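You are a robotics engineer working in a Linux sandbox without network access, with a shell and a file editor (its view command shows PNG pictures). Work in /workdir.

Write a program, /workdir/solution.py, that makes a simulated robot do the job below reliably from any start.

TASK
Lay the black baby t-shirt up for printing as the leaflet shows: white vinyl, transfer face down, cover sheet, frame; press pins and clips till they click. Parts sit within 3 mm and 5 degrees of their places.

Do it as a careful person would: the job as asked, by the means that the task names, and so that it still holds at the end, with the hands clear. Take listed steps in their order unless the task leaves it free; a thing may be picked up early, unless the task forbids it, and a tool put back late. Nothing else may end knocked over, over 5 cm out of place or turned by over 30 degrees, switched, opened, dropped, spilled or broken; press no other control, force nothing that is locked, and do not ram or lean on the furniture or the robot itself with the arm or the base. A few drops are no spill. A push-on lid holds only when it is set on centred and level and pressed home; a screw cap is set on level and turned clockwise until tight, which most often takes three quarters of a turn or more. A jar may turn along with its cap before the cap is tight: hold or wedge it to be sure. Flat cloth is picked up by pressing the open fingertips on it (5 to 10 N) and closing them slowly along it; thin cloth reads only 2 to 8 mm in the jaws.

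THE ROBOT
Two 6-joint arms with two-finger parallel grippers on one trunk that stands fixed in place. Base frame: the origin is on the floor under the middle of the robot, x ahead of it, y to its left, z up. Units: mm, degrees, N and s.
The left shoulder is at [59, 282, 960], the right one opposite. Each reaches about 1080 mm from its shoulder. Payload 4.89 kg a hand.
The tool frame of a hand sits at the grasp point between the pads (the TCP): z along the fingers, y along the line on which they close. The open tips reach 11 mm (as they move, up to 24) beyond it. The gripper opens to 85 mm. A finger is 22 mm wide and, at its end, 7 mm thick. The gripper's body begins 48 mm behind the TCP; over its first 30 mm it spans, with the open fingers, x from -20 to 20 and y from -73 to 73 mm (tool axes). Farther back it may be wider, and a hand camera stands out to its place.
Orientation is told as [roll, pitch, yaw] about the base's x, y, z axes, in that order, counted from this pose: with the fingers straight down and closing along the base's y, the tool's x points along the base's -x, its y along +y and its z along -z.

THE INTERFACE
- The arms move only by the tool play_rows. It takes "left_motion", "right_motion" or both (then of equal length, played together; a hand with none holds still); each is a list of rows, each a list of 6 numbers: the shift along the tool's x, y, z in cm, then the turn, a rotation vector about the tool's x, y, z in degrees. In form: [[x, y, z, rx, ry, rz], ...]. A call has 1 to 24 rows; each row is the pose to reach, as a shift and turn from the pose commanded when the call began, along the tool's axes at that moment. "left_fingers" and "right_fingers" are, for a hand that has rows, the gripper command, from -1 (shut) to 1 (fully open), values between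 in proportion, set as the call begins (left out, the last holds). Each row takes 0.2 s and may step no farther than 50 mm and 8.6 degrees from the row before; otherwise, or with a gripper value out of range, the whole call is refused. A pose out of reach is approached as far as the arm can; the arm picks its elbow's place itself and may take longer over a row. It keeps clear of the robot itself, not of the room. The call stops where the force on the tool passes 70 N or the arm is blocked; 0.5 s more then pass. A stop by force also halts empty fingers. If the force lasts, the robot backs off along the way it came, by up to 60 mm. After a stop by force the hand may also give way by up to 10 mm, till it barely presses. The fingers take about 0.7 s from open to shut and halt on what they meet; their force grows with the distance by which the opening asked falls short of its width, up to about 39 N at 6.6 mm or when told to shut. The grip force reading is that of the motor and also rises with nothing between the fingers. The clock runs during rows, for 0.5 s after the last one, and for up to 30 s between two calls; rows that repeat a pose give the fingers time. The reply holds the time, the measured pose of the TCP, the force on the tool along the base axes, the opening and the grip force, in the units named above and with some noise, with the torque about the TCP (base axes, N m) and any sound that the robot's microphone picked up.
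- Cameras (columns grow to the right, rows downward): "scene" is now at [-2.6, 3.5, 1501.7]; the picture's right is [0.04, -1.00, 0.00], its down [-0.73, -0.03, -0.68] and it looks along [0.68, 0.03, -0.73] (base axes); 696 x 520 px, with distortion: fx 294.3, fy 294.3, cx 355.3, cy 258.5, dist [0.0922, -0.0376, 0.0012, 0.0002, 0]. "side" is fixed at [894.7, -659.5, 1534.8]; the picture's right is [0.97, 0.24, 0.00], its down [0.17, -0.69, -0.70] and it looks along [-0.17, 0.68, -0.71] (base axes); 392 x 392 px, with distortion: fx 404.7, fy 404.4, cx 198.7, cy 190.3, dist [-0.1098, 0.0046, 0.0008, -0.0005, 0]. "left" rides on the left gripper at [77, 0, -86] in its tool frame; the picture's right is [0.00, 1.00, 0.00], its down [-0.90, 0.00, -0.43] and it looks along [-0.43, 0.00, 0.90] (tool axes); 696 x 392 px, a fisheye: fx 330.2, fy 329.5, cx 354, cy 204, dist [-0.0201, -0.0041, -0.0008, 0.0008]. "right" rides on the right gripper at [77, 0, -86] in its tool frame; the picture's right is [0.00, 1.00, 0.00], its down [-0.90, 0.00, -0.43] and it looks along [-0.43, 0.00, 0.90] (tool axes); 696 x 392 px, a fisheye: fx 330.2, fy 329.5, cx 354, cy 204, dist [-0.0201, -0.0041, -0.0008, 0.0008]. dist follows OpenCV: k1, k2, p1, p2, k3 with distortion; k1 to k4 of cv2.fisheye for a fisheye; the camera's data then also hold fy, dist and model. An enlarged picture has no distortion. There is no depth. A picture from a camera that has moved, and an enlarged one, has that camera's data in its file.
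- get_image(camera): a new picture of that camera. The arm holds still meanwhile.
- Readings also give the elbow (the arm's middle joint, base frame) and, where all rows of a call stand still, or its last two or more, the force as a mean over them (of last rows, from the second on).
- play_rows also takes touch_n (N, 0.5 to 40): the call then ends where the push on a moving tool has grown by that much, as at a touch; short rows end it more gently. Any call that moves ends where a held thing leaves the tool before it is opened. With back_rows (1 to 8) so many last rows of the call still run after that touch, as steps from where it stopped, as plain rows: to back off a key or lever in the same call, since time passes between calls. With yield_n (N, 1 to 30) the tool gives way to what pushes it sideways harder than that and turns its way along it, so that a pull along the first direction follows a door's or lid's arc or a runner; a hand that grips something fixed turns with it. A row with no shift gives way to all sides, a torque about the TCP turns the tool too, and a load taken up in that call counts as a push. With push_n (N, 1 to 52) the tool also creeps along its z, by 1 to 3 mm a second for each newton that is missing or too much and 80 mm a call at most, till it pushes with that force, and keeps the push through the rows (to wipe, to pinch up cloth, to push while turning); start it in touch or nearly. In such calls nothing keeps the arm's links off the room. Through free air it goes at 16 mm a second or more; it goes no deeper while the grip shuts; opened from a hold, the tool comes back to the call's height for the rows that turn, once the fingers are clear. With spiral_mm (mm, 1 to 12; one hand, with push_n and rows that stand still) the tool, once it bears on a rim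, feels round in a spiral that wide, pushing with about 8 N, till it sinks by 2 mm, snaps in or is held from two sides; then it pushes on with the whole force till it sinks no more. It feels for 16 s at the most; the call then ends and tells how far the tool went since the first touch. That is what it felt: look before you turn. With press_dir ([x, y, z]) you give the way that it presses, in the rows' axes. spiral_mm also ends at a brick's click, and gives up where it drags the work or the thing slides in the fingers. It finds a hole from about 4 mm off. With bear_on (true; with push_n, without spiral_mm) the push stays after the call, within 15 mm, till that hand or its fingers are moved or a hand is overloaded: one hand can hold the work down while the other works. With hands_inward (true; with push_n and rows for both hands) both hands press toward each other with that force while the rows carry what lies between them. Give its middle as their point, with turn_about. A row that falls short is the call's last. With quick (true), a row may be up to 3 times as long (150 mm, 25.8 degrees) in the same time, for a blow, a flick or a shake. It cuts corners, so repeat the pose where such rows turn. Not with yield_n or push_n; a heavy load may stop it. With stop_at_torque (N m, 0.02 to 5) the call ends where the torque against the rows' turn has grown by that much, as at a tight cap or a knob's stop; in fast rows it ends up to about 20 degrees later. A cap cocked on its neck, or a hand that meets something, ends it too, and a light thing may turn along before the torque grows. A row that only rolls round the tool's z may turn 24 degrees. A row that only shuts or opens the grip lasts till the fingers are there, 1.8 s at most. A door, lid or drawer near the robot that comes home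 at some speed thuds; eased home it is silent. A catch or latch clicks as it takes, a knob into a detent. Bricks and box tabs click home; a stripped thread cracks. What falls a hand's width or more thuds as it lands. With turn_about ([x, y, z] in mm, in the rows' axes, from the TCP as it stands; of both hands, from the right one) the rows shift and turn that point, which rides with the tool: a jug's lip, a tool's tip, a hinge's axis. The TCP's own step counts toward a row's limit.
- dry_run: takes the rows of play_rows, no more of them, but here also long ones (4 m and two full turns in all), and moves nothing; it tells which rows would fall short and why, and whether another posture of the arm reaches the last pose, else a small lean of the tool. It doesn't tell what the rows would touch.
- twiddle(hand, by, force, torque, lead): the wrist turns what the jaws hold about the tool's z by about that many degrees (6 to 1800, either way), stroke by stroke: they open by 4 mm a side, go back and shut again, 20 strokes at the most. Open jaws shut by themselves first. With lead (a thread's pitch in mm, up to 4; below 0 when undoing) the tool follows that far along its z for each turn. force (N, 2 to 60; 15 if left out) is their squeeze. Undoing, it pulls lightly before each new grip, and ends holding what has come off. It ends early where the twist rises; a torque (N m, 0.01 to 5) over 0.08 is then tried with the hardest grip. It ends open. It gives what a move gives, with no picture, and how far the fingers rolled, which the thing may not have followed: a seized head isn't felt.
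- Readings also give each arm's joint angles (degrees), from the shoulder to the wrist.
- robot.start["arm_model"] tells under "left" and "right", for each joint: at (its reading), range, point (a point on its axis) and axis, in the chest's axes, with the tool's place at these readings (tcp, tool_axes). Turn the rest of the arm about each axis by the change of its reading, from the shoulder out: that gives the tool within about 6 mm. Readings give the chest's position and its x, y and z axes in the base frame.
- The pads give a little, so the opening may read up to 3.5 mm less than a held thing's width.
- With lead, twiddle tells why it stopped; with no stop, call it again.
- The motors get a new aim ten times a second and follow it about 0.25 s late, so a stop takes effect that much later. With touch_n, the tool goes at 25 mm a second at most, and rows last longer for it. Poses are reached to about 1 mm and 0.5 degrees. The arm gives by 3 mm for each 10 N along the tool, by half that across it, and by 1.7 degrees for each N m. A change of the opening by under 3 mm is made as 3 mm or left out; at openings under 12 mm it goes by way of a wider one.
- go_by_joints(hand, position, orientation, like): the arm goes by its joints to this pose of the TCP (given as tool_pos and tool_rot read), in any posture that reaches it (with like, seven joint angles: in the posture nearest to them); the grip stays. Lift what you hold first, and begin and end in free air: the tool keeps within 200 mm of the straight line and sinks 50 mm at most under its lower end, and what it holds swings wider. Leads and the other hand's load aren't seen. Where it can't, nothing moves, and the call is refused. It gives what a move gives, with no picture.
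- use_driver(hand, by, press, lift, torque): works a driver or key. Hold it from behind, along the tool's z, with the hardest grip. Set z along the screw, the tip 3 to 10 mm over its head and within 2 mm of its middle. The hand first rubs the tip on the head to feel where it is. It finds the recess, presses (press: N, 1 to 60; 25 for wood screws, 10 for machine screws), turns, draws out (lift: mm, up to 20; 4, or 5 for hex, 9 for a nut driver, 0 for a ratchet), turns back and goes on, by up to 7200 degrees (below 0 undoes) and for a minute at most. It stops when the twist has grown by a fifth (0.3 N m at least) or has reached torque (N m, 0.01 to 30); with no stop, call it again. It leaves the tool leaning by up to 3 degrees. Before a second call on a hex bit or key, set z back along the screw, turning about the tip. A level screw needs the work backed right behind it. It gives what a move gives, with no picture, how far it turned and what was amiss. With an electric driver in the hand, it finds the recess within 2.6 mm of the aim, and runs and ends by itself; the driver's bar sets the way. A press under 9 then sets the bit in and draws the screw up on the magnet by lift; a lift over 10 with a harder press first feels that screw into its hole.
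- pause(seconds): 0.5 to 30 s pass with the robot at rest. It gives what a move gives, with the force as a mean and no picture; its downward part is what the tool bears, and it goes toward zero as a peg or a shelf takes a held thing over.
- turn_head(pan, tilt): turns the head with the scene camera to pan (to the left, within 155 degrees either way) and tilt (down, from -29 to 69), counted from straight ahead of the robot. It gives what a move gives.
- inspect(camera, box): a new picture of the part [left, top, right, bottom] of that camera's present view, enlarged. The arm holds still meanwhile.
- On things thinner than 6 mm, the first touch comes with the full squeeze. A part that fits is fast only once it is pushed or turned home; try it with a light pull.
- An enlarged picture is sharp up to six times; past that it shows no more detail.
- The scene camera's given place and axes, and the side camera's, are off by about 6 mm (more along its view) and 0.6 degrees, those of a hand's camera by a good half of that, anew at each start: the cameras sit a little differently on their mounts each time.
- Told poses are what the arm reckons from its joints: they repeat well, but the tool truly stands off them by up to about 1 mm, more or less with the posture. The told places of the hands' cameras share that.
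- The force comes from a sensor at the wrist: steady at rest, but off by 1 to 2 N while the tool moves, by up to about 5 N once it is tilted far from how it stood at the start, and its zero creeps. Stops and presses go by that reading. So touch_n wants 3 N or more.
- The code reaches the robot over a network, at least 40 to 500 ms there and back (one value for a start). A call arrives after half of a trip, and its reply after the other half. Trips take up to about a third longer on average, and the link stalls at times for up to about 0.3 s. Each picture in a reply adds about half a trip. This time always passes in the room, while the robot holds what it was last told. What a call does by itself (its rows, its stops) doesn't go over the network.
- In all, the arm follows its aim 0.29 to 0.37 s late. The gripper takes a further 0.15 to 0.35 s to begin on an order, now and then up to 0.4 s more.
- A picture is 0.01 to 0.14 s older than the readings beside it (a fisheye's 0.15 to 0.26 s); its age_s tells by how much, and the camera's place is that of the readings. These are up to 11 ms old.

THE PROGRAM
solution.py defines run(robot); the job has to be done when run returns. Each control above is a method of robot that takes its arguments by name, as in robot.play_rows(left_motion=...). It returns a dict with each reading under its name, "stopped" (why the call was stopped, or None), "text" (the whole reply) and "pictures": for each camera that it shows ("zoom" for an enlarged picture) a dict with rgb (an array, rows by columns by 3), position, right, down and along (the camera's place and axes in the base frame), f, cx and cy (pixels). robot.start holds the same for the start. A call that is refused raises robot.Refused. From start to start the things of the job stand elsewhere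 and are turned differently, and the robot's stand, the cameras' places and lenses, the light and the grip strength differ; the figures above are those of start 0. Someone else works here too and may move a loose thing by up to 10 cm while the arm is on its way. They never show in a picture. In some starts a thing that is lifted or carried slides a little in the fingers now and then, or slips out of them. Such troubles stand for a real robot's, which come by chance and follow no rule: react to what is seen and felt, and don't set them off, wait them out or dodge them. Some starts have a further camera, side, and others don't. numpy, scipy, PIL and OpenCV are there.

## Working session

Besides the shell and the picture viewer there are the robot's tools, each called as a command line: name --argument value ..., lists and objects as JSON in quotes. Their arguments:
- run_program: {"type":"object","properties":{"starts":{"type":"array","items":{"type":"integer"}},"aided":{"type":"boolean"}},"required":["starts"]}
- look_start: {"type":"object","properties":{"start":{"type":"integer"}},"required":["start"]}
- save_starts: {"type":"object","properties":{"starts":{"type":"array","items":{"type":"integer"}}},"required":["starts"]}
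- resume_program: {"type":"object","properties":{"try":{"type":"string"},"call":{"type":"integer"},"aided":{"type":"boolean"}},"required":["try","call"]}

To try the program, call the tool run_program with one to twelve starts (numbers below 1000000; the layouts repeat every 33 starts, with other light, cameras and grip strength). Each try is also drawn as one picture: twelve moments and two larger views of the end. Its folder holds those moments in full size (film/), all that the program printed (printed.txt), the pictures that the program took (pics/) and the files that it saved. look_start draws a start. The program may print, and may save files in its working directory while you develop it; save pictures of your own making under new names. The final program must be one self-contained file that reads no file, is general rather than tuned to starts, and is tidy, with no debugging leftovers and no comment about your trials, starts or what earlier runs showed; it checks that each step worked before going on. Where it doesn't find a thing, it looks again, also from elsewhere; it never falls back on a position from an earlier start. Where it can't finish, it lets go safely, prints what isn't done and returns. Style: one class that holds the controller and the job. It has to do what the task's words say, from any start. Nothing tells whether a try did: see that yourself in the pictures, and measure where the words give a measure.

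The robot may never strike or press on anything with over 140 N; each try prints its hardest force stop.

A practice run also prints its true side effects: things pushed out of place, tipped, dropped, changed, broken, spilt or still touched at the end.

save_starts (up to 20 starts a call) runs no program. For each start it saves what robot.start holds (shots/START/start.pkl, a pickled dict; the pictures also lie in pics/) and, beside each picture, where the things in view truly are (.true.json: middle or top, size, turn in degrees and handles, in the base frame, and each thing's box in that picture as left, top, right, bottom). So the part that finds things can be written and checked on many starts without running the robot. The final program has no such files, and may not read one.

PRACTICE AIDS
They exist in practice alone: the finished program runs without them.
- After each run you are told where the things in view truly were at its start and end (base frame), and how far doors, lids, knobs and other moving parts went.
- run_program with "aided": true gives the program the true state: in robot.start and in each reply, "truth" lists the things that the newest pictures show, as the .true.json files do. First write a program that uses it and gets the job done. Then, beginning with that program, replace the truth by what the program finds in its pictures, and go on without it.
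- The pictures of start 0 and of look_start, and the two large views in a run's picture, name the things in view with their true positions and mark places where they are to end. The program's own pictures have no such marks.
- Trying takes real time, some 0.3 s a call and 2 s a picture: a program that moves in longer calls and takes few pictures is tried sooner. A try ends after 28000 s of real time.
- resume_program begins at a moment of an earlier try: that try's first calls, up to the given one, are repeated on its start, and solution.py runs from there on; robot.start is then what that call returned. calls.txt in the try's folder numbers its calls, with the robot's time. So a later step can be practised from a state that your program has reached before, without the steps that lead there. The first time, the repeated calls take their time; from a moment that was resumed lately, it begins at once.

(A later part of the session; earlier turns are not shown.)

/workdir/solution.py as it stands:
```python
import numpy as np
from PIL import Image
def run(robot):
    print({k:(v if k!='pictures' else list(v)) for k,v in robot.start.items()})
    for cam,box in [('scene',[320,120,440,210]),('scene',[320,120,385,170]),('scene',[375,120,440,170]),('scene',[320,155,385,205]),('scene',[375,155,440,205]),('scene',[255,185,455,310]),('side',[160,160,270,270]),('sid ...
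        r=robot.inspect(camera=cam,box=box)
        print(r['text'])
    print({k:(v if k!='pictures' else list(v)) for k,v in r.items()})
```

View /workdir/runs/002_start0/film.png

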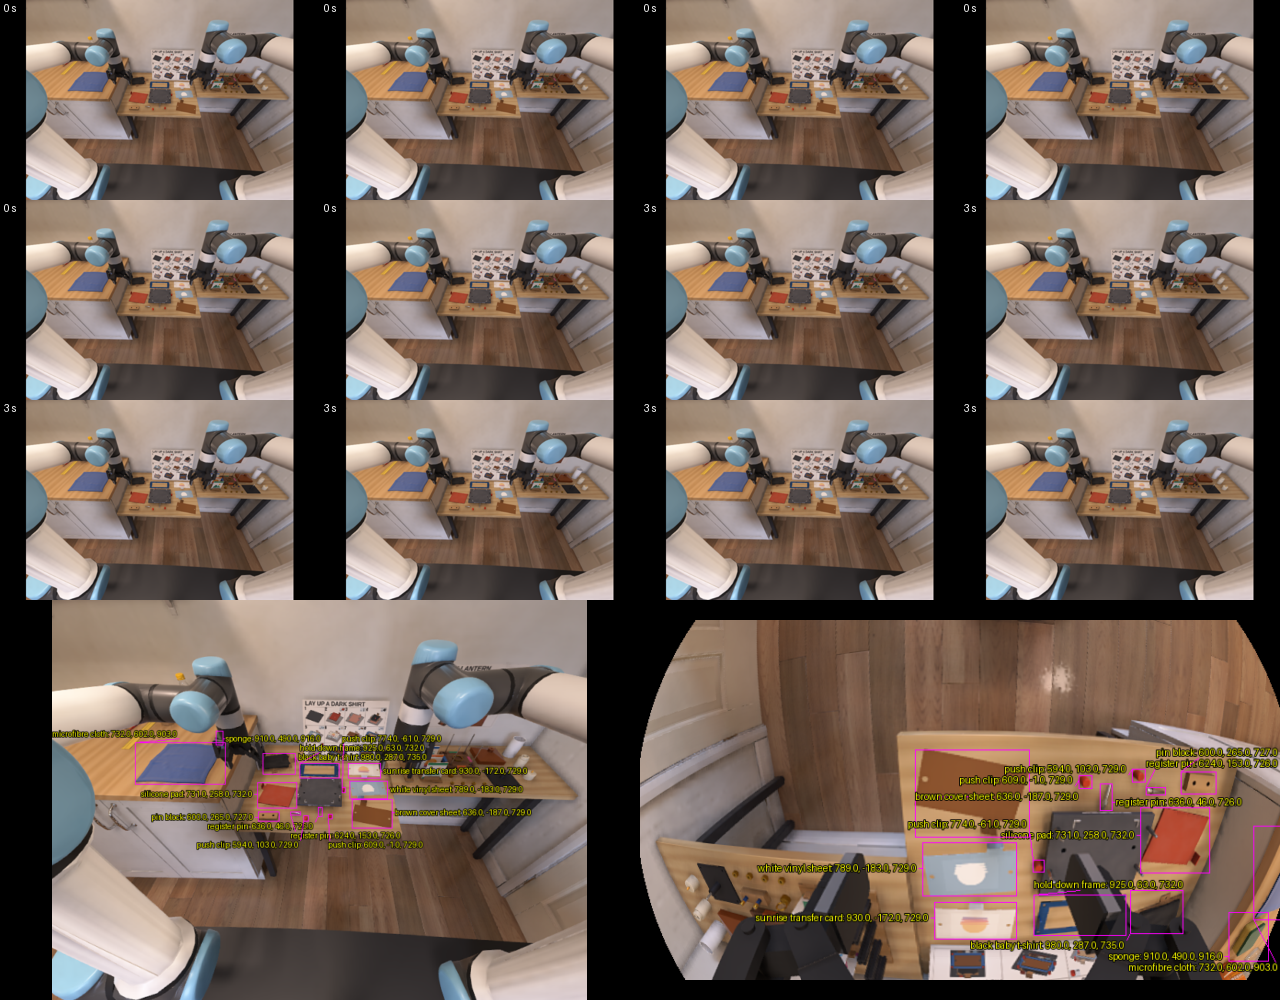

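View /workdir/runs/002_start0/pics/001_zoom.png

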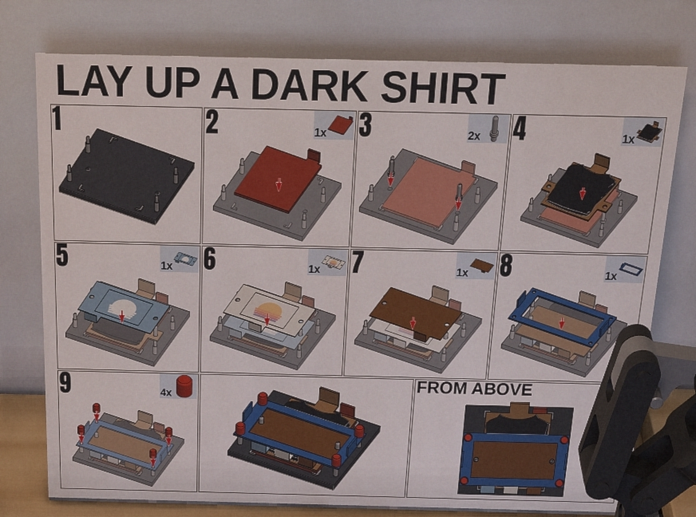

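View /workdir/runs/002_start0/pics/006_zoom.png

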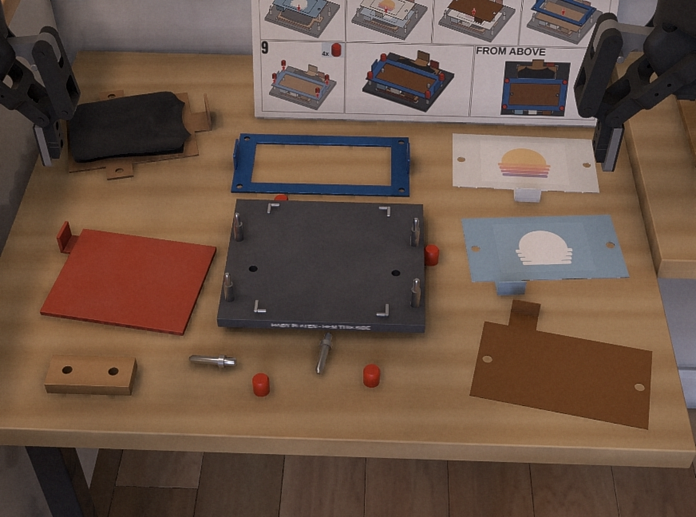

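View /workdir/runs/002_start0/pics/007_zoom.png

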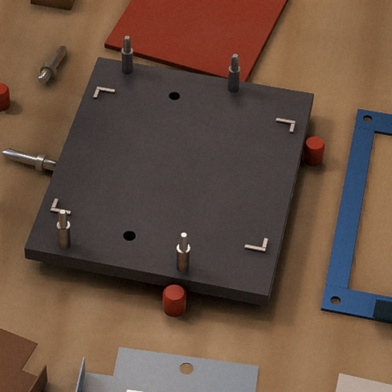

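View /workdir/runs/002_start0/pics/002_zoom.png

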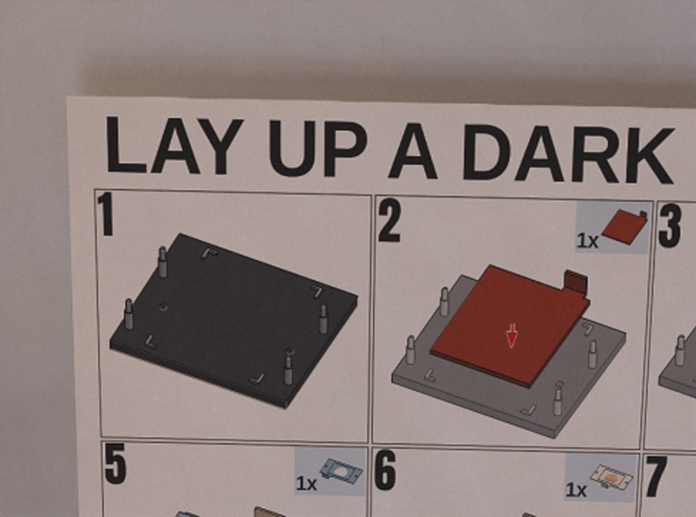

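View /workdir/runs/002_start0/pics/003_zoom.png

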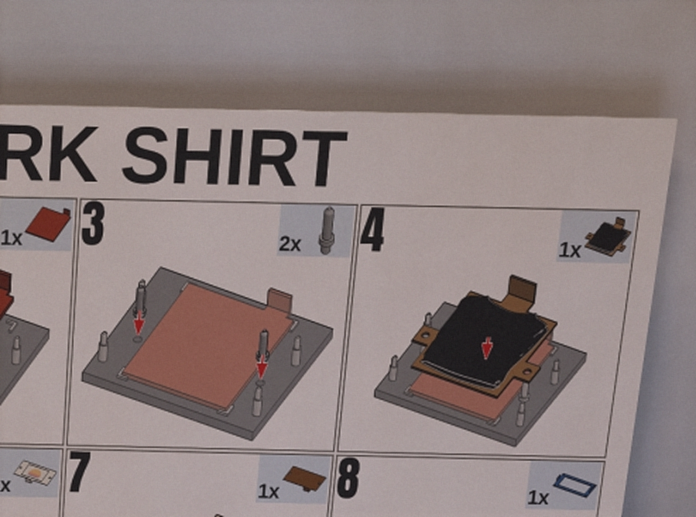

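View /workdir/runs/002_start0/pics/005_zoom.png

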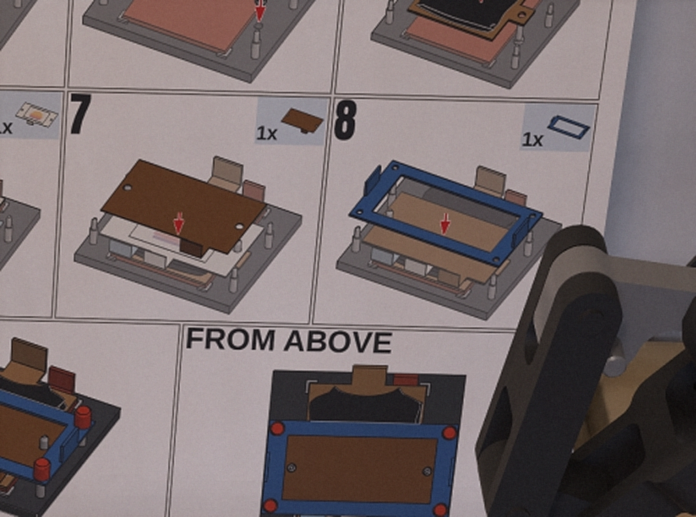

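```bash
cd /workdir; cat > truths.py <<'E'
import json,glob,pickle,sys
import numpy as np
for s in range(20):
    T={}
    for f in glob.glob(f'shots/{s}/pics/*.true.json'):
        for t in json.load(open(f))['things']:
            T[(t['name'],tuple(t['centre']))]=t
    st=pickle.load(open(f'shots/{s}/start.pkl','rb'))
    print('start',s,list(st['pictures']),st['left_tool_pos'],st['right_tool_pos'],st['chest position'],st['head pan, tilt'])
    print('   '+'; '.join(f"{k[0].split()[-1] if k[0].split()[-1]!='sheet' else k[0].split()[1]} {[int(x) for x in k[1]]} {t.get('yaw')}"+(f" t{t['tilt']}" if t.get('tilt') else '') for k,t in sorted(T.items())))
E
python3 truths.py
```

```text
start 0 ['scene', 'right', 'left', 'side'] [573.1, 283.5, 1025.4] [525.2, -195.1, 1075.0] [0.0, -0.1, 960.1] [2.4, 47.1]
   t-shirt [980, 287, 735] -165.0; cover [636, -187, 729] 79.0; frame [925, 63, 732] -90.0; cloth [732, 602, 903] None; block [600, 265, 727] -90.0; clip [594, 103, 729] -92.0; clip [609, -1, 729] 150.0; clip [774, -61, 729] 2.0; clip [846, 104, 729] 1.0; pin [624, 153, 726] 83.0 t95; pin [636, 46, 726] 170.0 t95; pad [731, 258, 732] -9.0; sponge [910, 490, 916] None; card [930, -172, 729] -91.0; vinyl [789, -183, 729] -85.0
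start 1 ['scene', 'right', 'left', 'side'] [520.1, 210.0, 1059.8] [705.8, -332.5, 1008.8] [0.2, -0.1, 960.0] [-10.5, 47.5]
   t-shirt [1024, 151, 735] -39.0; cover [649, -321, 729] -89.0; post [850, -532, 802] -90.0; post [912, -532, 802] -90.0; frame [912, -111, 732] -77.0; cloth [732, 452, 903] None; block [600, 115, 727] -90.0; clip [559, -330, 729] 169.0; clip [588, -12, 729] 118.0; clip [591, 215, 729] -112.0; clip [602, -171, 729] -173.0; pin [650, -60, 726] -107.0 t95; pin [857, 72, 726] 148.0 t95; pad [731, 148, 732] -92.0; card [930, -322, 729] -91.0; vinyl [788, -326, 729] -92.0
start 2 ['scene', 'right', 'left', 'side'] [579.4, 351.7, 1000.5] [627.7, -194.2, 1023.7] [0.1, 0.1, 960.0] [4.7, 45.4]
   t-shirt [1009, 302, 735] 140.0; cover [680, -165, 729] -100.0; post [900, -382, 802] -90.0; frame [936, 41, 732] -86.0; cloth [782, 602, 903] None; block [650, 265, 727] -90.0; clip [630, 120, 729] -2.0; clip [643, -8, 729] 114.0; clip [647, 196, 729] 131.0; clip [699, 75, 729] -39.0; pin [657, 382, 726] 75.0 t95; pin [670, -50, 726] 179.0 t95; pad [774, 252, 732] -92.0; sponge [960, 490, 916] None; card [980, -172, 729] -91.0; vinyl [835, -186, 729] -95.0
start 3 ['scene', 'right', 'left', 'side'] [605.6, 356.6, 1085.1] [642.2, -78.9, 981.1] [0.0, -0.0, 960.2] [6.1, 44.4]
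   t-shirt [1004, 346, 735] -118.0; cover [686, -118, 729] -94.0; post [900, -332, 802] -90.0; frame [976, 108, 732] -84.0; cloth [782, 652, 903] None; block [650, 315, 727] -90.0; clip [688, 137, 729] 63.0; clip [692, 76, 729] 35.0; clip [694, 216, 729] 13.0; clip [737, 212, 729] -144.0; pin [642, 249, 726] 171.0 t95; pin [798, 226, 726] 61.0 t95; pad [781, 348, 732] -94.0; sponge [960, 540, 916] None; card [980, -122, 729] -91.0; vinyl [835, -98, 729] -93.0
start 4 ['scene', 'right', 'left', 'side'] [628.3, 188.8, 1061.9] [661.0, -370.0, 1026.8] [-0.1, 0.0, 960.0] [0.0, 47.8]
   t-shirt [949, 178, 735] 5.0; cover [645, -281, 729] -88.0; post [850, -482, 802] -90.0; post [912, -482, 802] -90.0; frame [898, -50, 732] -94.0; cloth [732, 502, 903] None; block [600, 165, 727] -90.0; clip [557, -188, 729] 36.0; clip [585, 95, 729] 112.0; clip [604, -141, 729] -12.0; clip [609, 252, 729] 96.0; pin [633, -61, 726] 48.0 t95; pin [638, 100, 726] -123.0 t95; pad [754, 142, 732] -176.0; card [930, -272, 729] -91.0; vinyl [790, -258, 729] -85.0
start 5 ['scene', 'right', 'left', 'side'] [608.0, 259.9, 982.8] [571.8, -227.4, 1076.4] [-0.0, 0.0, 959.9] [-6.5, 46.9]
   t-shirt [990, 186, 735] 126.0; cover [635, -223, 729] -94.0; frame [918, -60, 732] -96.0; cloth [732, 502, 903] None; block [600, 165, 727] -90.0; clip [597, 79, 729] -105.0; clip [613, 12, 729] -140.0; clip [617, 244, 729] 98.0; clip [694, 237, 729] -29.0; pin [748, 262, 726] 103.0 t95; pin [848, 191, 726] -90.0 t95; pad [732, 145, 732] -88.0; sponge [910, 390, 916] None; card [930, -272, 729] -91.0; vinyl [778, -281, 729] -91.0
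start 6 ['scene', 'right', 'left', 'side'] [629.1, 182.2, 1070.2] [588.8, -324.3, 1074.1] [0.0, -0.1, 959.8] [-10.3, 45.9]
   t-shirt [965, 117, 735] -94.0; cover [642, -326, 729] -94.0; post [850, -532, 802] -90.0; frame [901, -96, 732] -92.0; cloth [732, 452, 903] None; block [600, 115, 727] -90.0; clip [610, -92, 729] -34.0; clip [613, -28, 729] 29.0; clip [632, 193, 729] -51.0; clip [647, -178, 729] 70.0; pin [653, -61, 726] 98.0 t95; pin [738, 16, 726] -21.0 t95; pad [757, 123, 732] -86.0; sponge [910, 340, 916] None; card [924, -308, 729] -98.0; vinyl [781, -314, 729] -90.0
start 7 ['scene', 'right', 'left', 'side'] [510.3, 230.1, 1081.4] [635.7, -213.1, 1088.3] [0.0, 0.1, 959.8] [-5.8, 45.2]
   t-shirt [1015, 206, 735] -43.0; cover [693, -270, 729] -91.0; frame [957, -65, 732] 85.0; cloth [782, 502, 903] None; block [650, 165, 727] -90.0; clip [600, -216, 729] 44.0; clip [654, 246, 729] 83.0; clip [687, -22, 729] 63.0; clip [808, 255, 729] -62.0; pin [629, -58, 726] -159.0 t95; pin [686, 28, 726] -43.0 t95; pad [784, 153, 732] -90.0; card [980, -272, 729] -91.0; vinyl [836, -289, 729] -87.0
start 8 ['scene', 'right', 'left', 'side'] [563.3, 365.9, 1056.5] [676.2, -296.2, 1021.2] [0.1, -0.1, 960.0] [3.9, 45.9]
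   t-shirt [1044, 269, 735] 101.0; cover [675, -145, 729] -84.0; post [900, -382, 802] -90.0; frame [963, 43, 732] -98.0; cloth [782, 602, 903] None; panel [899, -485, 795] -90.0 t1; block [650, 265, 727] -90.0; clip [618, 75, 729] 31.0; clip [626, 141, 729] -108.0; clip [831, 163, 729] -173.0; clip [917, 176, 729] -105.0; pin [640, 20, 726] -96.0 t95; pin [693, 60, 726] -99.0 t95; pad [791, 262, 732] -95.0; card [980, -172, 729] -91.0; vinyl [832, -189, 729] -89.0
start 9 ['scene', 'right', 'left', 'side'] [526.6, 191.1, 1051.3] [583.1, -209.1, 1032.2] [-0.1, 0.1, 960.1] [-9.4, 45.3]
   t-shirt [1006, 163, 735] -88.0; cover [690, -293, 729] -85.0; frame [956, -52, 732] -82.0; cloth [782, 502, 903] None; block [650, 165, 727] -90.0; clip [628, -173, 729] 40.0; clip [634, 68, 729] -79.0; clip [731, 222, 729] 106.0; clip [851, 215, 729] -130.0; pin [621, -117, 726] -12.0 t95; pin [667, -64, 726] -31.0 t95; pad [777, 102, 732] 102.0; card [974, -276, 729] -92.0; vinyl [836, -272, 729] -88.0
start 10 ['scene', 'right', 'left', 'side'] [558.5, 273.4, 1053.1] [679.5, -191.0, 989.3] [0.1, -0.0, 960.1] [0.4, 46.7]
   t-shirt [925, 282, 735] -93.0; cover [627, -188, 729] -87.0; post [850, -382, 802] -90.0; post [912, -382, 802] -90.0; frame [915, 33, 732] 89.0; panel [849, -485, 795] -90.0 t1; block [600, 265, 727] -90.0; clip [579, 42, 729] -125.0; clip [581, 121, 729] -26.0; clip [654, 114, 729] -105.0; clip [762, 381, 729] 21.0; pin [596, 347, 726] 136.0 t95; pin [740, 175, 726] -82.0 t95; pad [727, 267, 732] -92.0; card [919, -190, 729] -87.0; vinyl [771, -152, 729] -85.0
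start 11 ['scene', 'right', 'left', 'side'] [667.1, 321.1, 1037.5] [505.3, -241.8, 1067.8] [-0.1, -0.2, 960.0] [-5.8, 46.5]
   t-shirt [980, 184, 735] -93.0; cover [622, -266, 729] -88.0; frame [921, -52, 732] -88.0; cloth [732, 502, 903] None; block [600, 165, 727] -90.0; clip [575, 24, 729] -52.0; clip [645, -103, 729] -139.0; clip [684, 61, 729] -151.0; clip [729, 64, 729] 117.0; pin [596, 256, 726] 128.0 t95; pin [790, 285, 726] 81.0 t96; pad [734, 165, 732] -88.0; bottle [1050, 420, 1012] -90.0; sponge [910, 390, 916] None; card [926, -289, 729] -89.0; vinyl [765, -253, 729] -83.0
start 12 ['scene', 'right', 'left', 'side'] [653.7, 213.9, 1020.7] [603.6, -218.2, 1014.1] [0.0, -0.0, 959.9] [-1.0, 34.4]
   t-shirt [1000, 164, 735] -93.0; cover [667, -252, 729] -68.0; frame [956, -61, 732] -85.0; cloth [782, 502, 903] None; block [650, 165, 727] -90.0; clip [655, -108, 729] 118.0; clip [679, -16, 729] 172.0; clip [691, 62, 729] -18.0; clip [784, 60, 729] 104.0; pin [612, 17, 726] 121.0 t95; pin [685, 249, 726] -69.0 t95; pad [792, 194, 732] -87.0; sponge [960, 390, 916] None; card [980, -272, 729] -91.0; vinyl [842, -291, 729] -91.0
start 13 ['scene', 'right', 'left', 'side'] [526.3, 192.8, 1081.6] [576.5, -204.4, 983.5] [-0.1, 0.2, 960.0] [-3.6, 45.1]
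   t-shirt [985, 206, 735] -90.0; cover [694, -230, 729] -92.0; post [900, -432, 802] -90.0; frame [945, -4, 732] -78.0; block [650, 215, 727] -90.0; clip [603, -210, 729] 10.0; clip [609, 104, 729] -106.0; clip [623, -92, 729] 29.0; clip [704, -7, 729] -86.0; pin [666, 108, 726] 158.0 t95; pin [669, 303, 726] 69.0 t95; pad [791, 224, 732] -10.0; card [980, -222, 729] -91.0; vinyl [838, -229, 729] -86.0
start 14 ['scene', 'right', 'left', 'side'] [599.9, 239.0, 1008.7] [559.0, -275.4, 1010.0] [-0.1, -0.1, 959.7] [-0.4, 45.7]
   t-shirt [981, 201, 735] 129.0; cover [670, -281, 729] -90.0; post [900, -482, 802] -90.0; frame [938, -65, 732] -94.0; cloth [782, 502, 903] None; block [650, 165, 727] -90.0; clip [696, -101, 729] -60.0; clip [714, 61, 729] 151.0; clip [756, -202, 729] -5.0; clip [778, -163, 729] -133.0; pin [646, -42, 726] -154.0 t95; pin [661, 61, 726] -178.0 t95; pad [763, 155, 732] -89.0; sponge [960, 390, 916] None; card [980, -272, 729] -91.0; vinyl [845, -278, 729] -89.0
start 15 ['scene', 'right', 'left', 'side'] [684.0, 297.5, 1034.7] [647.7, -337.5, 1024.7] [0.1, 0.0, 960.0] [-3.1, 45.6]
   t-shirt [984, 250, 735] -84.0; cover [647, -212, 729] -89.0; post [850, -432, 802] -90.0; frame [889, 20, 732] -87.0; cloth [732, 552, 903] None; block [600, 215, 727] -90.0; clip [574, 12, 729] 65.0; clip [604, 284, 729] -30.0; clip [605, 87, 729] 60.0; clip [828, 313, 729] 20.0; pin [621, -41, 726] 98.0 t95; pin [741, 119, 726] 180.0 t95; pad [720, 207, 732] -86.0; sponge [910, 440, 916] None; card [926, -222, 729] -87.0; vinyl [786, -222, 729] -88.0
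start 16 ['scene', 'right', 'left', 'side'] [529.5, 184.0, 1050.2] [516.5, -217.0, 1067.3] [-0.1, -0.1, 959.9] [0.2, 44.6]
   t-shirt [989, 160, 735] 90.0; cover [687, -266, 729] -83.0; frame [962, -56, 732] -78.0; cloth [782, 502, 903] None; block [650, 165, 727] -90.0; clip [623, -82, 729] 143.0; clip [655, 97, 729] 67.0; clip [696, -66, 729] -101.0; clip [811, 261, 729] 59.0; pin [681, 30, 726] 39.0 t95; pin [684, 280, 726] -69.0 t95; pad [800, 164, 732] -89.0; card [980, -272, 729] -91.0; vinyl [840, -281, 729] -86.0
start 17 ['scene', 'right', 'left', 'side'] [614.1, 217.6, 1008.9] [596.5, -291.3, 1002.7] [-0.1, -0.0, 959.8] [0.9, 48.1]
   t-shirt [1003, 189, 735] -146.0; cover [637, -255, 729] -85.0; post [850, -482, 802] -90.0; frame [913, -63, 732] -84.0; cloth [732, 502, 903] None; block [600, 165, 727] -90.0; clip [585, 10, 729] 126.0; clip [658, 167, 729] -13.0; clip [664, 70, 729] 120.0; clip [709, 261, 729] 45.0; pin [587, -94, 726] 70.0 t95; pin [656, -61, 726] -84.0 t95; pad [784, 137, 732] -88.0; sponge [910, 390, 916] None; card [930, -272, 729] -91.0; vinyl [787, -287, 729] -87.0
start 18 ['scene', 'right', 'left', 'side'] [675.7, 226.0, 1018.0] [563.5, -303.1, 980.9] [-0.1, -0.1, 960.0] [-8.9, 43.9]
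   t-shirt [988, 144, 735] -92.0; cover [689, -321, 729] -95.0; post [900, -532, 802] -90.0; frame [959, -96, 732] -76.0; cloth [782, 452, 903] None; block [650, 115, 727] -90.0; clip [626, -62, 729] -124.0; clip [686, 42, 729] -9.0; clip [823, 33, 729] -54.0; clip [849, -212, 729] 63.0; pin [611, -197, 726] -145.0 t95; pin [674, -10, 726] 69.0 t95; pad [783, 159, 732] -90.0; sponge [960, 340, 916] None; card [980, -322, 729] -91.0; vinyl [836, -322, 729] -88.0
start 19 ['scene', 'right', 'left', 'side'] [604.5, 319.3, 1053.3] [597.4, -236.3, 994.2] [0.1, -0.1, 960.1] [1.1, 36.8]
   t-shirt [933, 213, 735] -88.0; cover [646, -207, 729] -93.0; post [850, -432, 802] -90.0; frame [935, -21, 732] -90.0; cloth [732, 552, 903] None; block [600, 215, 727] -90.0; clip [589, 95, 729] 129.0; clip [594, 303, 729] -13.0; clip [632, 27, 729] -117.0; clip [638, -66, 729] -61.0; pin [651, 126, 726] -2.0 t95; pin [705, 144, 726] -90.0 t95; pad [732, 251, 732] -87.0; sponge [910, 440, 916] None; card [930, -222, 729] -91.0; vinyl [793, -243, 729] -90.0
```

```bash
cd /workdir; mkdir -p v; cat > mont.py <<'E'
import pickle,numpy as np,cv2
from PIL import Image
ims=[]
for s in range(20):
    st=pickle.load(open(f'shots/{s}/start.pkl','rb'))
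    im=st['pictures']['side']['rgb']
    ims.append(cv2.resize(im[90:392,40:392],(420,360),interpolation=cv2.INTER_CUBIC))
    if s==0: print({k:(v if k!='rgb' else v.shape) for k,v in st['pictures']['left'].items()})
Image.fromarray(np.vstack([np.hstack(ims[i*4:i*4+4]) for i in range(3)])).save('v/m.png')
E
python3 mont.py; python3 -c "import cv2,scipy,numpy;print(cv2.__version__,scipy.__version__,numpy.__version__)"; pip list 2>/dev/null
```

```text
{'position': array([ 495.9,  282.8, 1112.4]), 'right': array([-7.0e-04,  1.0e+00,  2.4e-03]), 'down': array([ 9.035e-01, -4.000e-04,  4.284e-01]), 'along': array([ 0.4284,  0.0026, -0.9035]), 'f': 330.2, 'cx': 354.0, 'cy': 204.0, 'fy': 329.5, 'dist': array([-0.0201, -0.0041, -0.0008,  0.0008]), 'model': 'fisheye', 'age_s': 0.171, 'rgb': (392, 696, 3)}
4.12.0 1.16.1 2.3.5
```

View /workdir/v/m.png

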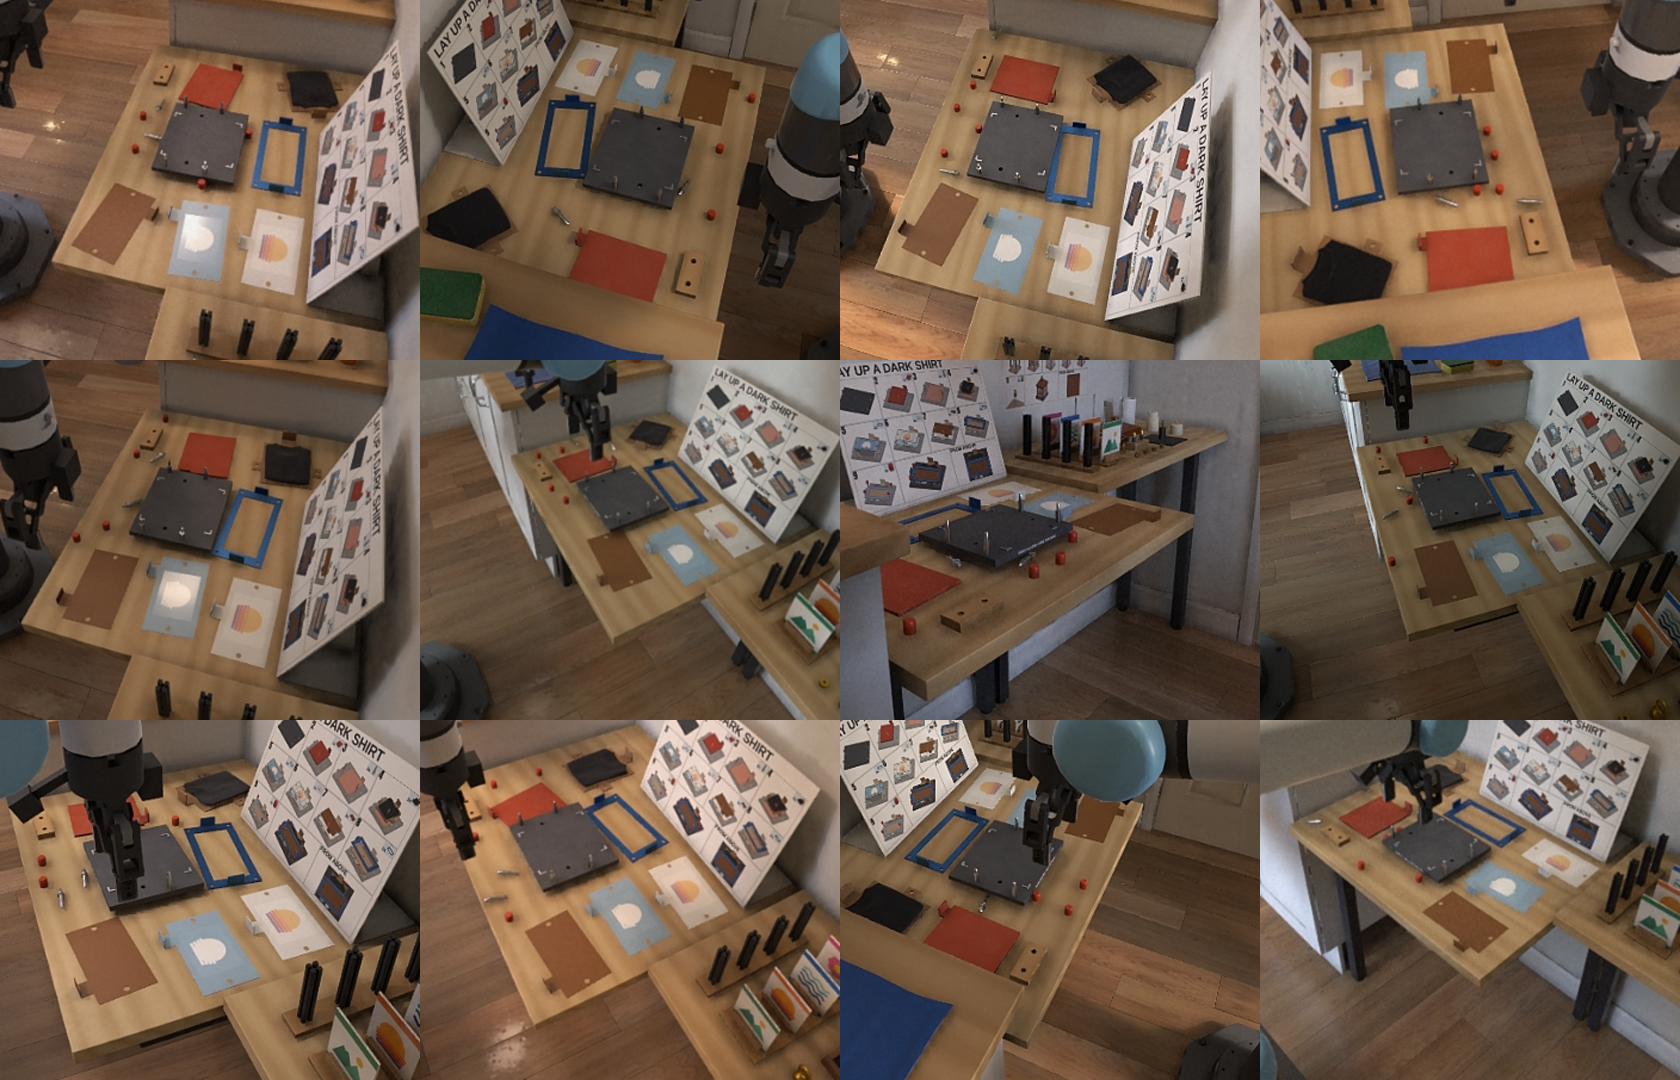

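```bash
cd /workdir; cat > base0.py <<'E'
import numpy as np, cv2, pickle, time
from scipy.spatial.transform import Rotation as Rot
R0=np.diag([-1.,1,-1])
def rpy(r,p,y): return Rot.from_euler('xyz',[r,p,y],degrees=True).as_matrix()@R0
class B:
    def __init__(s,robot):
        s.r=robot; s.last=robot.start; s.n=0; s.log=[]
        s.cmd={h:s.pose(h) for h in ('left','right')}
    def pose(s,h):
        return np.array(s.last[h+'_tool_pos'],float), rpy(*s.last[h+'_tool_rot'])
    def move(s,h,p,R=None,grip=None,step=40,**kw):
        p0,Ra=s.pose(h); R=Ra if R is None else R
        d=Ra.T@(np.array(p,float)-p0); rv=Rot.from_matrix(Ra.T@R).as_rotvec(degrees=True)
        n=int(max(1,np.ceil(np.linalg.norm(d)/step),np.ceil(np.linalg.norm(rv)/8)))
        m=min(n,23)
        rows=[list(d/10*i/n)+list(rv*i/n) for i in list(range(1,m+1))+[m]]
        a={h+'_motion':rows}
        if grip is not None: a[h+'_fingers']=grip
        r=s.r.play_rows(**a,**kw); s.last={**s.last,**r}
        print(h,np.round(p,1),'->',r[h+'_tool_pos'],r[h+'_tool_rot'],r[h+'_wrist_force'],r[h+'_width'],r['stopped'],r['time'],list(r.get('pictures',{})))
        if m<n and not r['stopped']: return s.move(h,p,R,None,step,**kw)
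        return r
    def pic(s,h,box=None,tag=''):
        r=s.r.get_image(camera=h) if box is None else s.r.inspect(camera=h,box=[int(b) for b in box])
        P=list(r['pictures'].values())[0]
        s.log.append(dict(tag=tag,h=h,box=box,pic=P,pose=s.pose(h) if h in('left','right') else None,truth=r.get('truth')))
        return P
    def px(s,h,X):
        p,R=s.pose(h); c=R.T@(np.array(X,float)-p)-[77,0,-86]
        v=np.array([c[1],-0.9026*c[0]-0.4305*c[2],-0.4305*c[0]+0.9026*c[2]])
        r=np.hypot(v[0],v[1]); th=np.arctan2(r,v[2])
        P=s.r.start['pictures'][h]
        return np.array([P['cx'],P['cy']])+P['f']*th*v[:2]/max(r,1e-9)
    def zoom(s,h,X,z,tag=''):
        u,v=s.px(h,X); w,hh=348/z,196/z
        u=np.clip(u,w,696-w); v=np.clip(v,hh,392-hh)
        return s.pic(h,[u-w,v-hh,u+w,v+hh],tag)
    def save(s): pickle.dump(s.log,open('log.pkl','wb'))
E
cat base0.py > solution.py; cat >> solution.py <<'E'
def run(robot):
    b=B(robot)
    r=b.move('right',[720,-100,1000],rpy(0,0,0))
    print(r['text']); print(list(r))
    b.move('right',[800,45,900],rpy(0,10,0),grip=-1)
    b.pic('right'); b.pic('right',[0,0,696,392]); b.zoom('right',[760,45,750],1.6)
    b.move('right',[700,45,850],rpy(0,-20,0),grip=1)
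    b.pic('right'); b.zoom('right',[660,45,740],2); b.zoom('right',[636,46,726],5)
    b.move('right',[680,100,800],rpy(0,0,0))
    b.pic('right'); b.zoom('right',[624,153,726],4); b.zoom('right',[594,103,729],5)
    b.move('right',[680,-100,900],rpy(0,0,0))
    b.move('right',[830,-183,850],rpy(0,0,0))
    b.pic('right'); b.zoom('right',[789,-183,720],1.5)
    b.move('right',[680,-250,1000],rpy(0,0,0))
    b.move('left',[880,270,900],rpy(0,0,0))
    b.pic('left'); b.zoom('left',[980,287,730],2.5); b.zoom('left',[780,258,720],2)
    b.move('left',[900,150,880],rpy(0,0,0))
    b.pic('left'); b.zoom('left',[925,63,730],2.)
    b.save()
E
```

```text
(no output)
```

run_program --starts '[0]'

```text
start 0: the program ran to its end; ended at 25 s after 25 calls; force stops 0; side effects: none; picture: runs/003_start0/film.png
truly, at the start (base frame, mm): silicone pad middle [731.0, 258.0, 732.0], turned -9.0 degrees; black baby t-shirt middle [980.0, 287.0, 735.0], turned -165.0 degrees; white vinyl sheet middle [789.0, -183.0, 729.0], turned -85.0 degrees; sunrise transfer card middle [930.0, -172.0, 729.0], turned -91.0 degrees; brown cover sheet middle [636.0, -187.0, 729.0], turned 79.0 degrees; hold-down frame middle [925.0, 63.0, 732.0], turned -90.0 degrees; register pin middle [636.0, 46.0, 726.0], turned 170.0 degrees; register pin middle [624.0, 153.0, 726.0], turned 83.0 degrees; push clip middle [774.0, -61.0, 729.0], turned 2.0 degrees; push clip middle [609.0, -1.0, 729.0], turned 150.0 degrees; push clip middle [594.0, 103.0, 729.0], turned -92.0 degrees; push clip middle [846.0, 104.0, 729.0], turned 1.0 degrees; pin block middle [600.0, 265.0, 727.0], turned -90.0 degrees; microfibre cloth middle [732.0, 602.0, 903.0], its own corners [[608.0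, 472.0, 903.0], [852.0, 476.0, 904.0], [850.0, 723.0, 903.0], [607.0, 719.0, 904.0]], 100% lying open; sponge middle [910.0, 490.0, 916.0]
truly, at the end (base frame, mm): silicone pad middle [731.0, 258.0, 732.0], turned -9.0 degrees; black baby t-shirt middle [980.0, 287.0, 735.0], turned -165.0 degrees; white vinyl sheet middle [789.0, -183.0, 729.0], turned -85.0 degrees; sunrise transfer card middle [930.0, -172.0, 729.0], turned -91.0 degrees; brown cover sheet middle [636.0, -187.0, 729.0], turned 79.0 degrees; hold-down frame middle [925.0, 63.0, 732.0], turned -90.0 degrees; register pin middle [636.0, 46.0, 726.0], turned 170.0 degrees; register pin middle [624.0, 153.0, 726.0], turned 83.0 degrees; push clip middle [774.0, -61.0, 729.0], turned 2.0 degrees; push clip middle [609.0, -1.0, 729.0], turned 150.0 degrees; push clip middle [594.0, 103.0, 729.0], turned -92.0 degrees; push clip middle [846.0, 104.0, 729.0], turned 1.0 degrees; leaflet middle [1076.0, -60.0, 865.0], turned -90.0 degrees; grooved post middle [850.0, -382.0, 802.0], turned -90.0 degrees; grooved post middle [912.0, -382.0, 802.0], turned -90.0 degrees; sponge middle [910.0, 490.0, 916.0]
right [ 720 -100 1000] -> [719.8, -100.1, 1000.2] [0.0, 0.1, 0.0] [-0.5, -0.3, 0.5] 85.2 None 2.2 []
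time: 2.2
left_tool_pos: [573.0, 283.6, 1025.5]
left_tool_rot: [0.1, 0.2, 0.1]
left_wrist_force: [1.2, -1.0, 0.7]
left_wrist_torque: [0.13, 0.16, -0.01]
left_width: 85.2
left_grip_force: 0.1
left_joint angles: [0.3, 5.4, 0.0, 101.7, 106.9, 90.1, 0.4]
left_elbow: [100.0, 413.0, 1382.9]
right_tool_pos: [719.8, -100.1, 1000.2]
right_tool_rot: [0.0, 0.1, 0.0]
right_wrist_force: [-0.5, -0.3, 0.5]
right_wrist_torque: [0.07, -0.09, 0.02]
right_width: 85.2
right_grip_force: 0.1
right_joint angles: [15.3, 33.7, 0.0, 66.8, 100.4, 90.0, 15.3]
right_elbow: [285.0, -351.0, 1314.0]
right joints allow a turn about the tool's z of: [160.0, -190.0]
chest position: [0.0, -0.1, 960.1]
chest axes: [[1.0, 0.0001, 0.0001], [-0.0001, 1.0, 0.0], [-0.0001, 0.0, 1.0]]
head pan, tilt: [2.4, 47.1]
['stopped', 'text', 'time', 'left_tool_pos', 'left_tool_rot', 'left_wrist_force', 'left_wrist_torque', 'left_width', 'left_grip_force', 'left_joint angles', 'left_elbow', 'right_tool_pos', 'right_tool_rot', 'right_wrist_force', 'right_wrist_torque', 'right_width', 'right_grip_force', 'right_joint angles', 'right_elbow', "right joints allow a turn about the tool's z of", 'chest position', 'chest axes', 'head pan, tilt', 'pictures']
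right [800  45 900] -> [796.7, 40.3, 903.1] [0.2, 9.3, 0.0] [-0.3, -0.1, 0.1] 0.0 None 4.3 []
right [700  45 850] -> [699.8, 44.1, 849.8] [0.2, -19.9, 0.0] [0.6, -0.9, -0.4] 85.2 None 7.2 []
right [680 100 800] -> [679.3, 100.8, 800.0] [-0.5, 0.0, 0.2] [0.1, -0.2, 0.1] 85.2 None 9.8 []
right [ 680 -100  900] -> [679.6, -101.0, 898.7] [0.4, 0.1, -0.3] [-0.4, 0.1, -0.1] 85.2 None 12.9 []
right [ 830 -183  850] -> [829.7, -183.0, 850.6] [-0.2, -0.1, 0.2] [-0.2, 0.0, -0.1] 85.2 None 14.9 []
right [ 680 -250 1000] -> [680.2, -250.3, 1000.0] [0.1, 0.0, -0.2] [-0.2, 0.1, -0.3] 85.2 None 17.7 []
left [880 270 900] -> [880.5, 270.3, 901.1] [0.1, 0.2, 0.1] [0.6, -0.5, 0.2] 85.2 None 21.5 []
left [900 150 880] -> [899.6, 149.6, 880.0] [-0.3, -0.3, 0.1] [0.1, -0.7, 0.5] 85.2 None 24.3 []
```

```bash
cd /workdir; ls runs/003_start0 runs/003_start0/pics | grep -v json; cat > mm.py <<'E'
import sys,numpy as np,cv2
from PIL import Image
def mont(ims,cols,out='v/m.png',scale=1):
    ims=[np.array(Image.open(i).convert('RGB')) if isinstance(i,str) else i for i in ims]
    ims=[np.dstack([i]*3) if i.ndim==2 else i for i in ims]
    if scale!=1: ims=[cv2.resize(i,None,fx=scale,fy=scale,interpolation=cv2.INTER_AREA if scale<1 else cv2.INTER_CUBIC) for i in ims]
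    H=max(i.shape[0] for i in ims);W=max(i.shape[1] for i in ims)
    rows=(len(ims)+cols-1)//cols
    M=np.zeros((rows*H,cols*W,3),np.uint8)
    for k,i in enumerate(ims): M[k//cols*H:k//cols*H+i.shape[0],k%cols*W:k%cols*W+i.shape[1]]=i
    Image.fromarray(M).save(out)
if __name__=='__main__':
    mont(sys.argv[3:],int(sys.argv[1]),scale=float(sys.argv[2]))
E
python3 - <<'E'
import pickle
from mm import mont
L=pickle.load(open('runs/003_start0/log.pkl','rb'))
for l in L: print(l['box'],{k:(v if k!='rgb' else v.shape) for k,v in l['pic'].items() if k in('f','cx','cy','rgb','model')})
mont([l['pic']['rgb'] for l in L[:6]],2,'v/m.png')
mont([l['pic']['rgb'] for l in L[7:9]+L[10:11]+L[12:14]+L[15:16]],2,'v/m2.png')
E
```

```text
runs/003_start0:
calls.txt
film
film.png
log.pkl
pics
printed.txt
solution.py

runs/003_start0/pics:
000_left.png
000_right.png
000_scene.png
000_side.png
003_right.png
004_zoom.png
005_zoom.png
008_right.png
009_zoom.png
010_zoom.png
012_right.png
013_zoom.png
015_zoom.png
018_right.png
019_zoom.png
024_left.png
025_zoom.png
026_zoom.png
028_left.png
029_zoom.png
None {'f': 330.2, 'cx': 354.0, 'cy': 204.0, 'model': 'fisheye', 'rgb': (392, 696, 3)}
[0, 0, 696, 392] {'f': 162.3, 'cx': 347.9, 'cy': 347.9, 'rgb': (696, 696, 3)}
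[np.float64(141.97603928935996), np.float64(21.509451989385127), np.float64(576.97603928936), np.float64(266.5094519893851)] {'f': 378.1, 'cx': 337.1, 'cy': 452.6, 'rgb': (696, 696, 3)}
None {'f': 330.2, 'cx': 354.0, 'cy': 204.0, 'model': 'fisheye', 'rgb': (392, 696, 3)}
[np.float64(181.13803054724627), np.float64(0.0), np.float64(529.1380305472462), np.float64(196.0)] {'f': 495.0, 'cx': 345.3, 'cy': 558.6, 'rgb': (696, 696, 3)}
[np.float64(287.4081897727591), np.float64(0.0), np.float64(426.60818977275903), np.float64(78.4)] {'f': 1393.5, 'cx': 334.8, 'cy': 1141.9, 'rgb': (696, 696, 3)}
None {'f': 330.2, 'cx': 354.0, 'cy': 204.0, 'model': 'fisheye', 'rgb': (392, 696, 3)}
[np.float64(373.69669559065034), np.float64(56.56301488732866), np.float64(547.6966955906503), np.float64(154.56301488732868)] {'f': 1030.3, 'cx': -59.9, 'cy': 717.2, 'rgb': (696, 696, 3)}
[np.float64(291.2255017394141), np.float64(0.44349437823048277), np.float64(430.425501739414), np.float64(78.84349437823049)] {'f': 1392.1, 'cx': 313.9, 'cy': 1142.5, 'rgb': (696, 696, 3)}
None {'f': 330.2, 'cx': 354.0, 'cy': 204.0, 'model': 'fisheye', 'rgb': (392, 696, 3)}
[np.float64(122.91093106143245), np.float64(0.0), np.float64(586.9109310614324), np.float64(261.3333333333333)] {'f': 326.6, 'cx': 347.9, 'cy': 466.1, 'rgb': (696, 696, 3)}
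None {'f': 330.2, 'cx': 354.0, 'cy': 204.0, 'model': 'fisheye', 'rgb': (392, 696, 3)}
[np.float64(232.03463941412855), np.float64(177.98885865455375), np.float64(510.4346394141285), np.float64(334.7888586545538)] {'f': 723.5, 'cx': 298.9, 'cy': 214.3, 'rgb': (696, 696, 3)}
[np.float64(163.9645482916796), np.float64(0.0), np.float64(511.9645482916796), np.float64(196.0)] {'f': 492.3, 'cx': 392.1, 'cy': 563.6, 'rgb': (696, 696, 3)}
None {'f': 330.2, 'cx': 354.0, 'cy': 204.0, 'model': 'fisheye', 'rgb': (392, 696, 3)}
[np.float64(73.67383219451631), np.float64(93.2841534782614), np.float64(421.6738321945163), np.float64(289.2841534782614)] {'f': 472.3, 'cx': 594.4, 'cy': 377.9, 'rgb': (696, 696, 3)}
```

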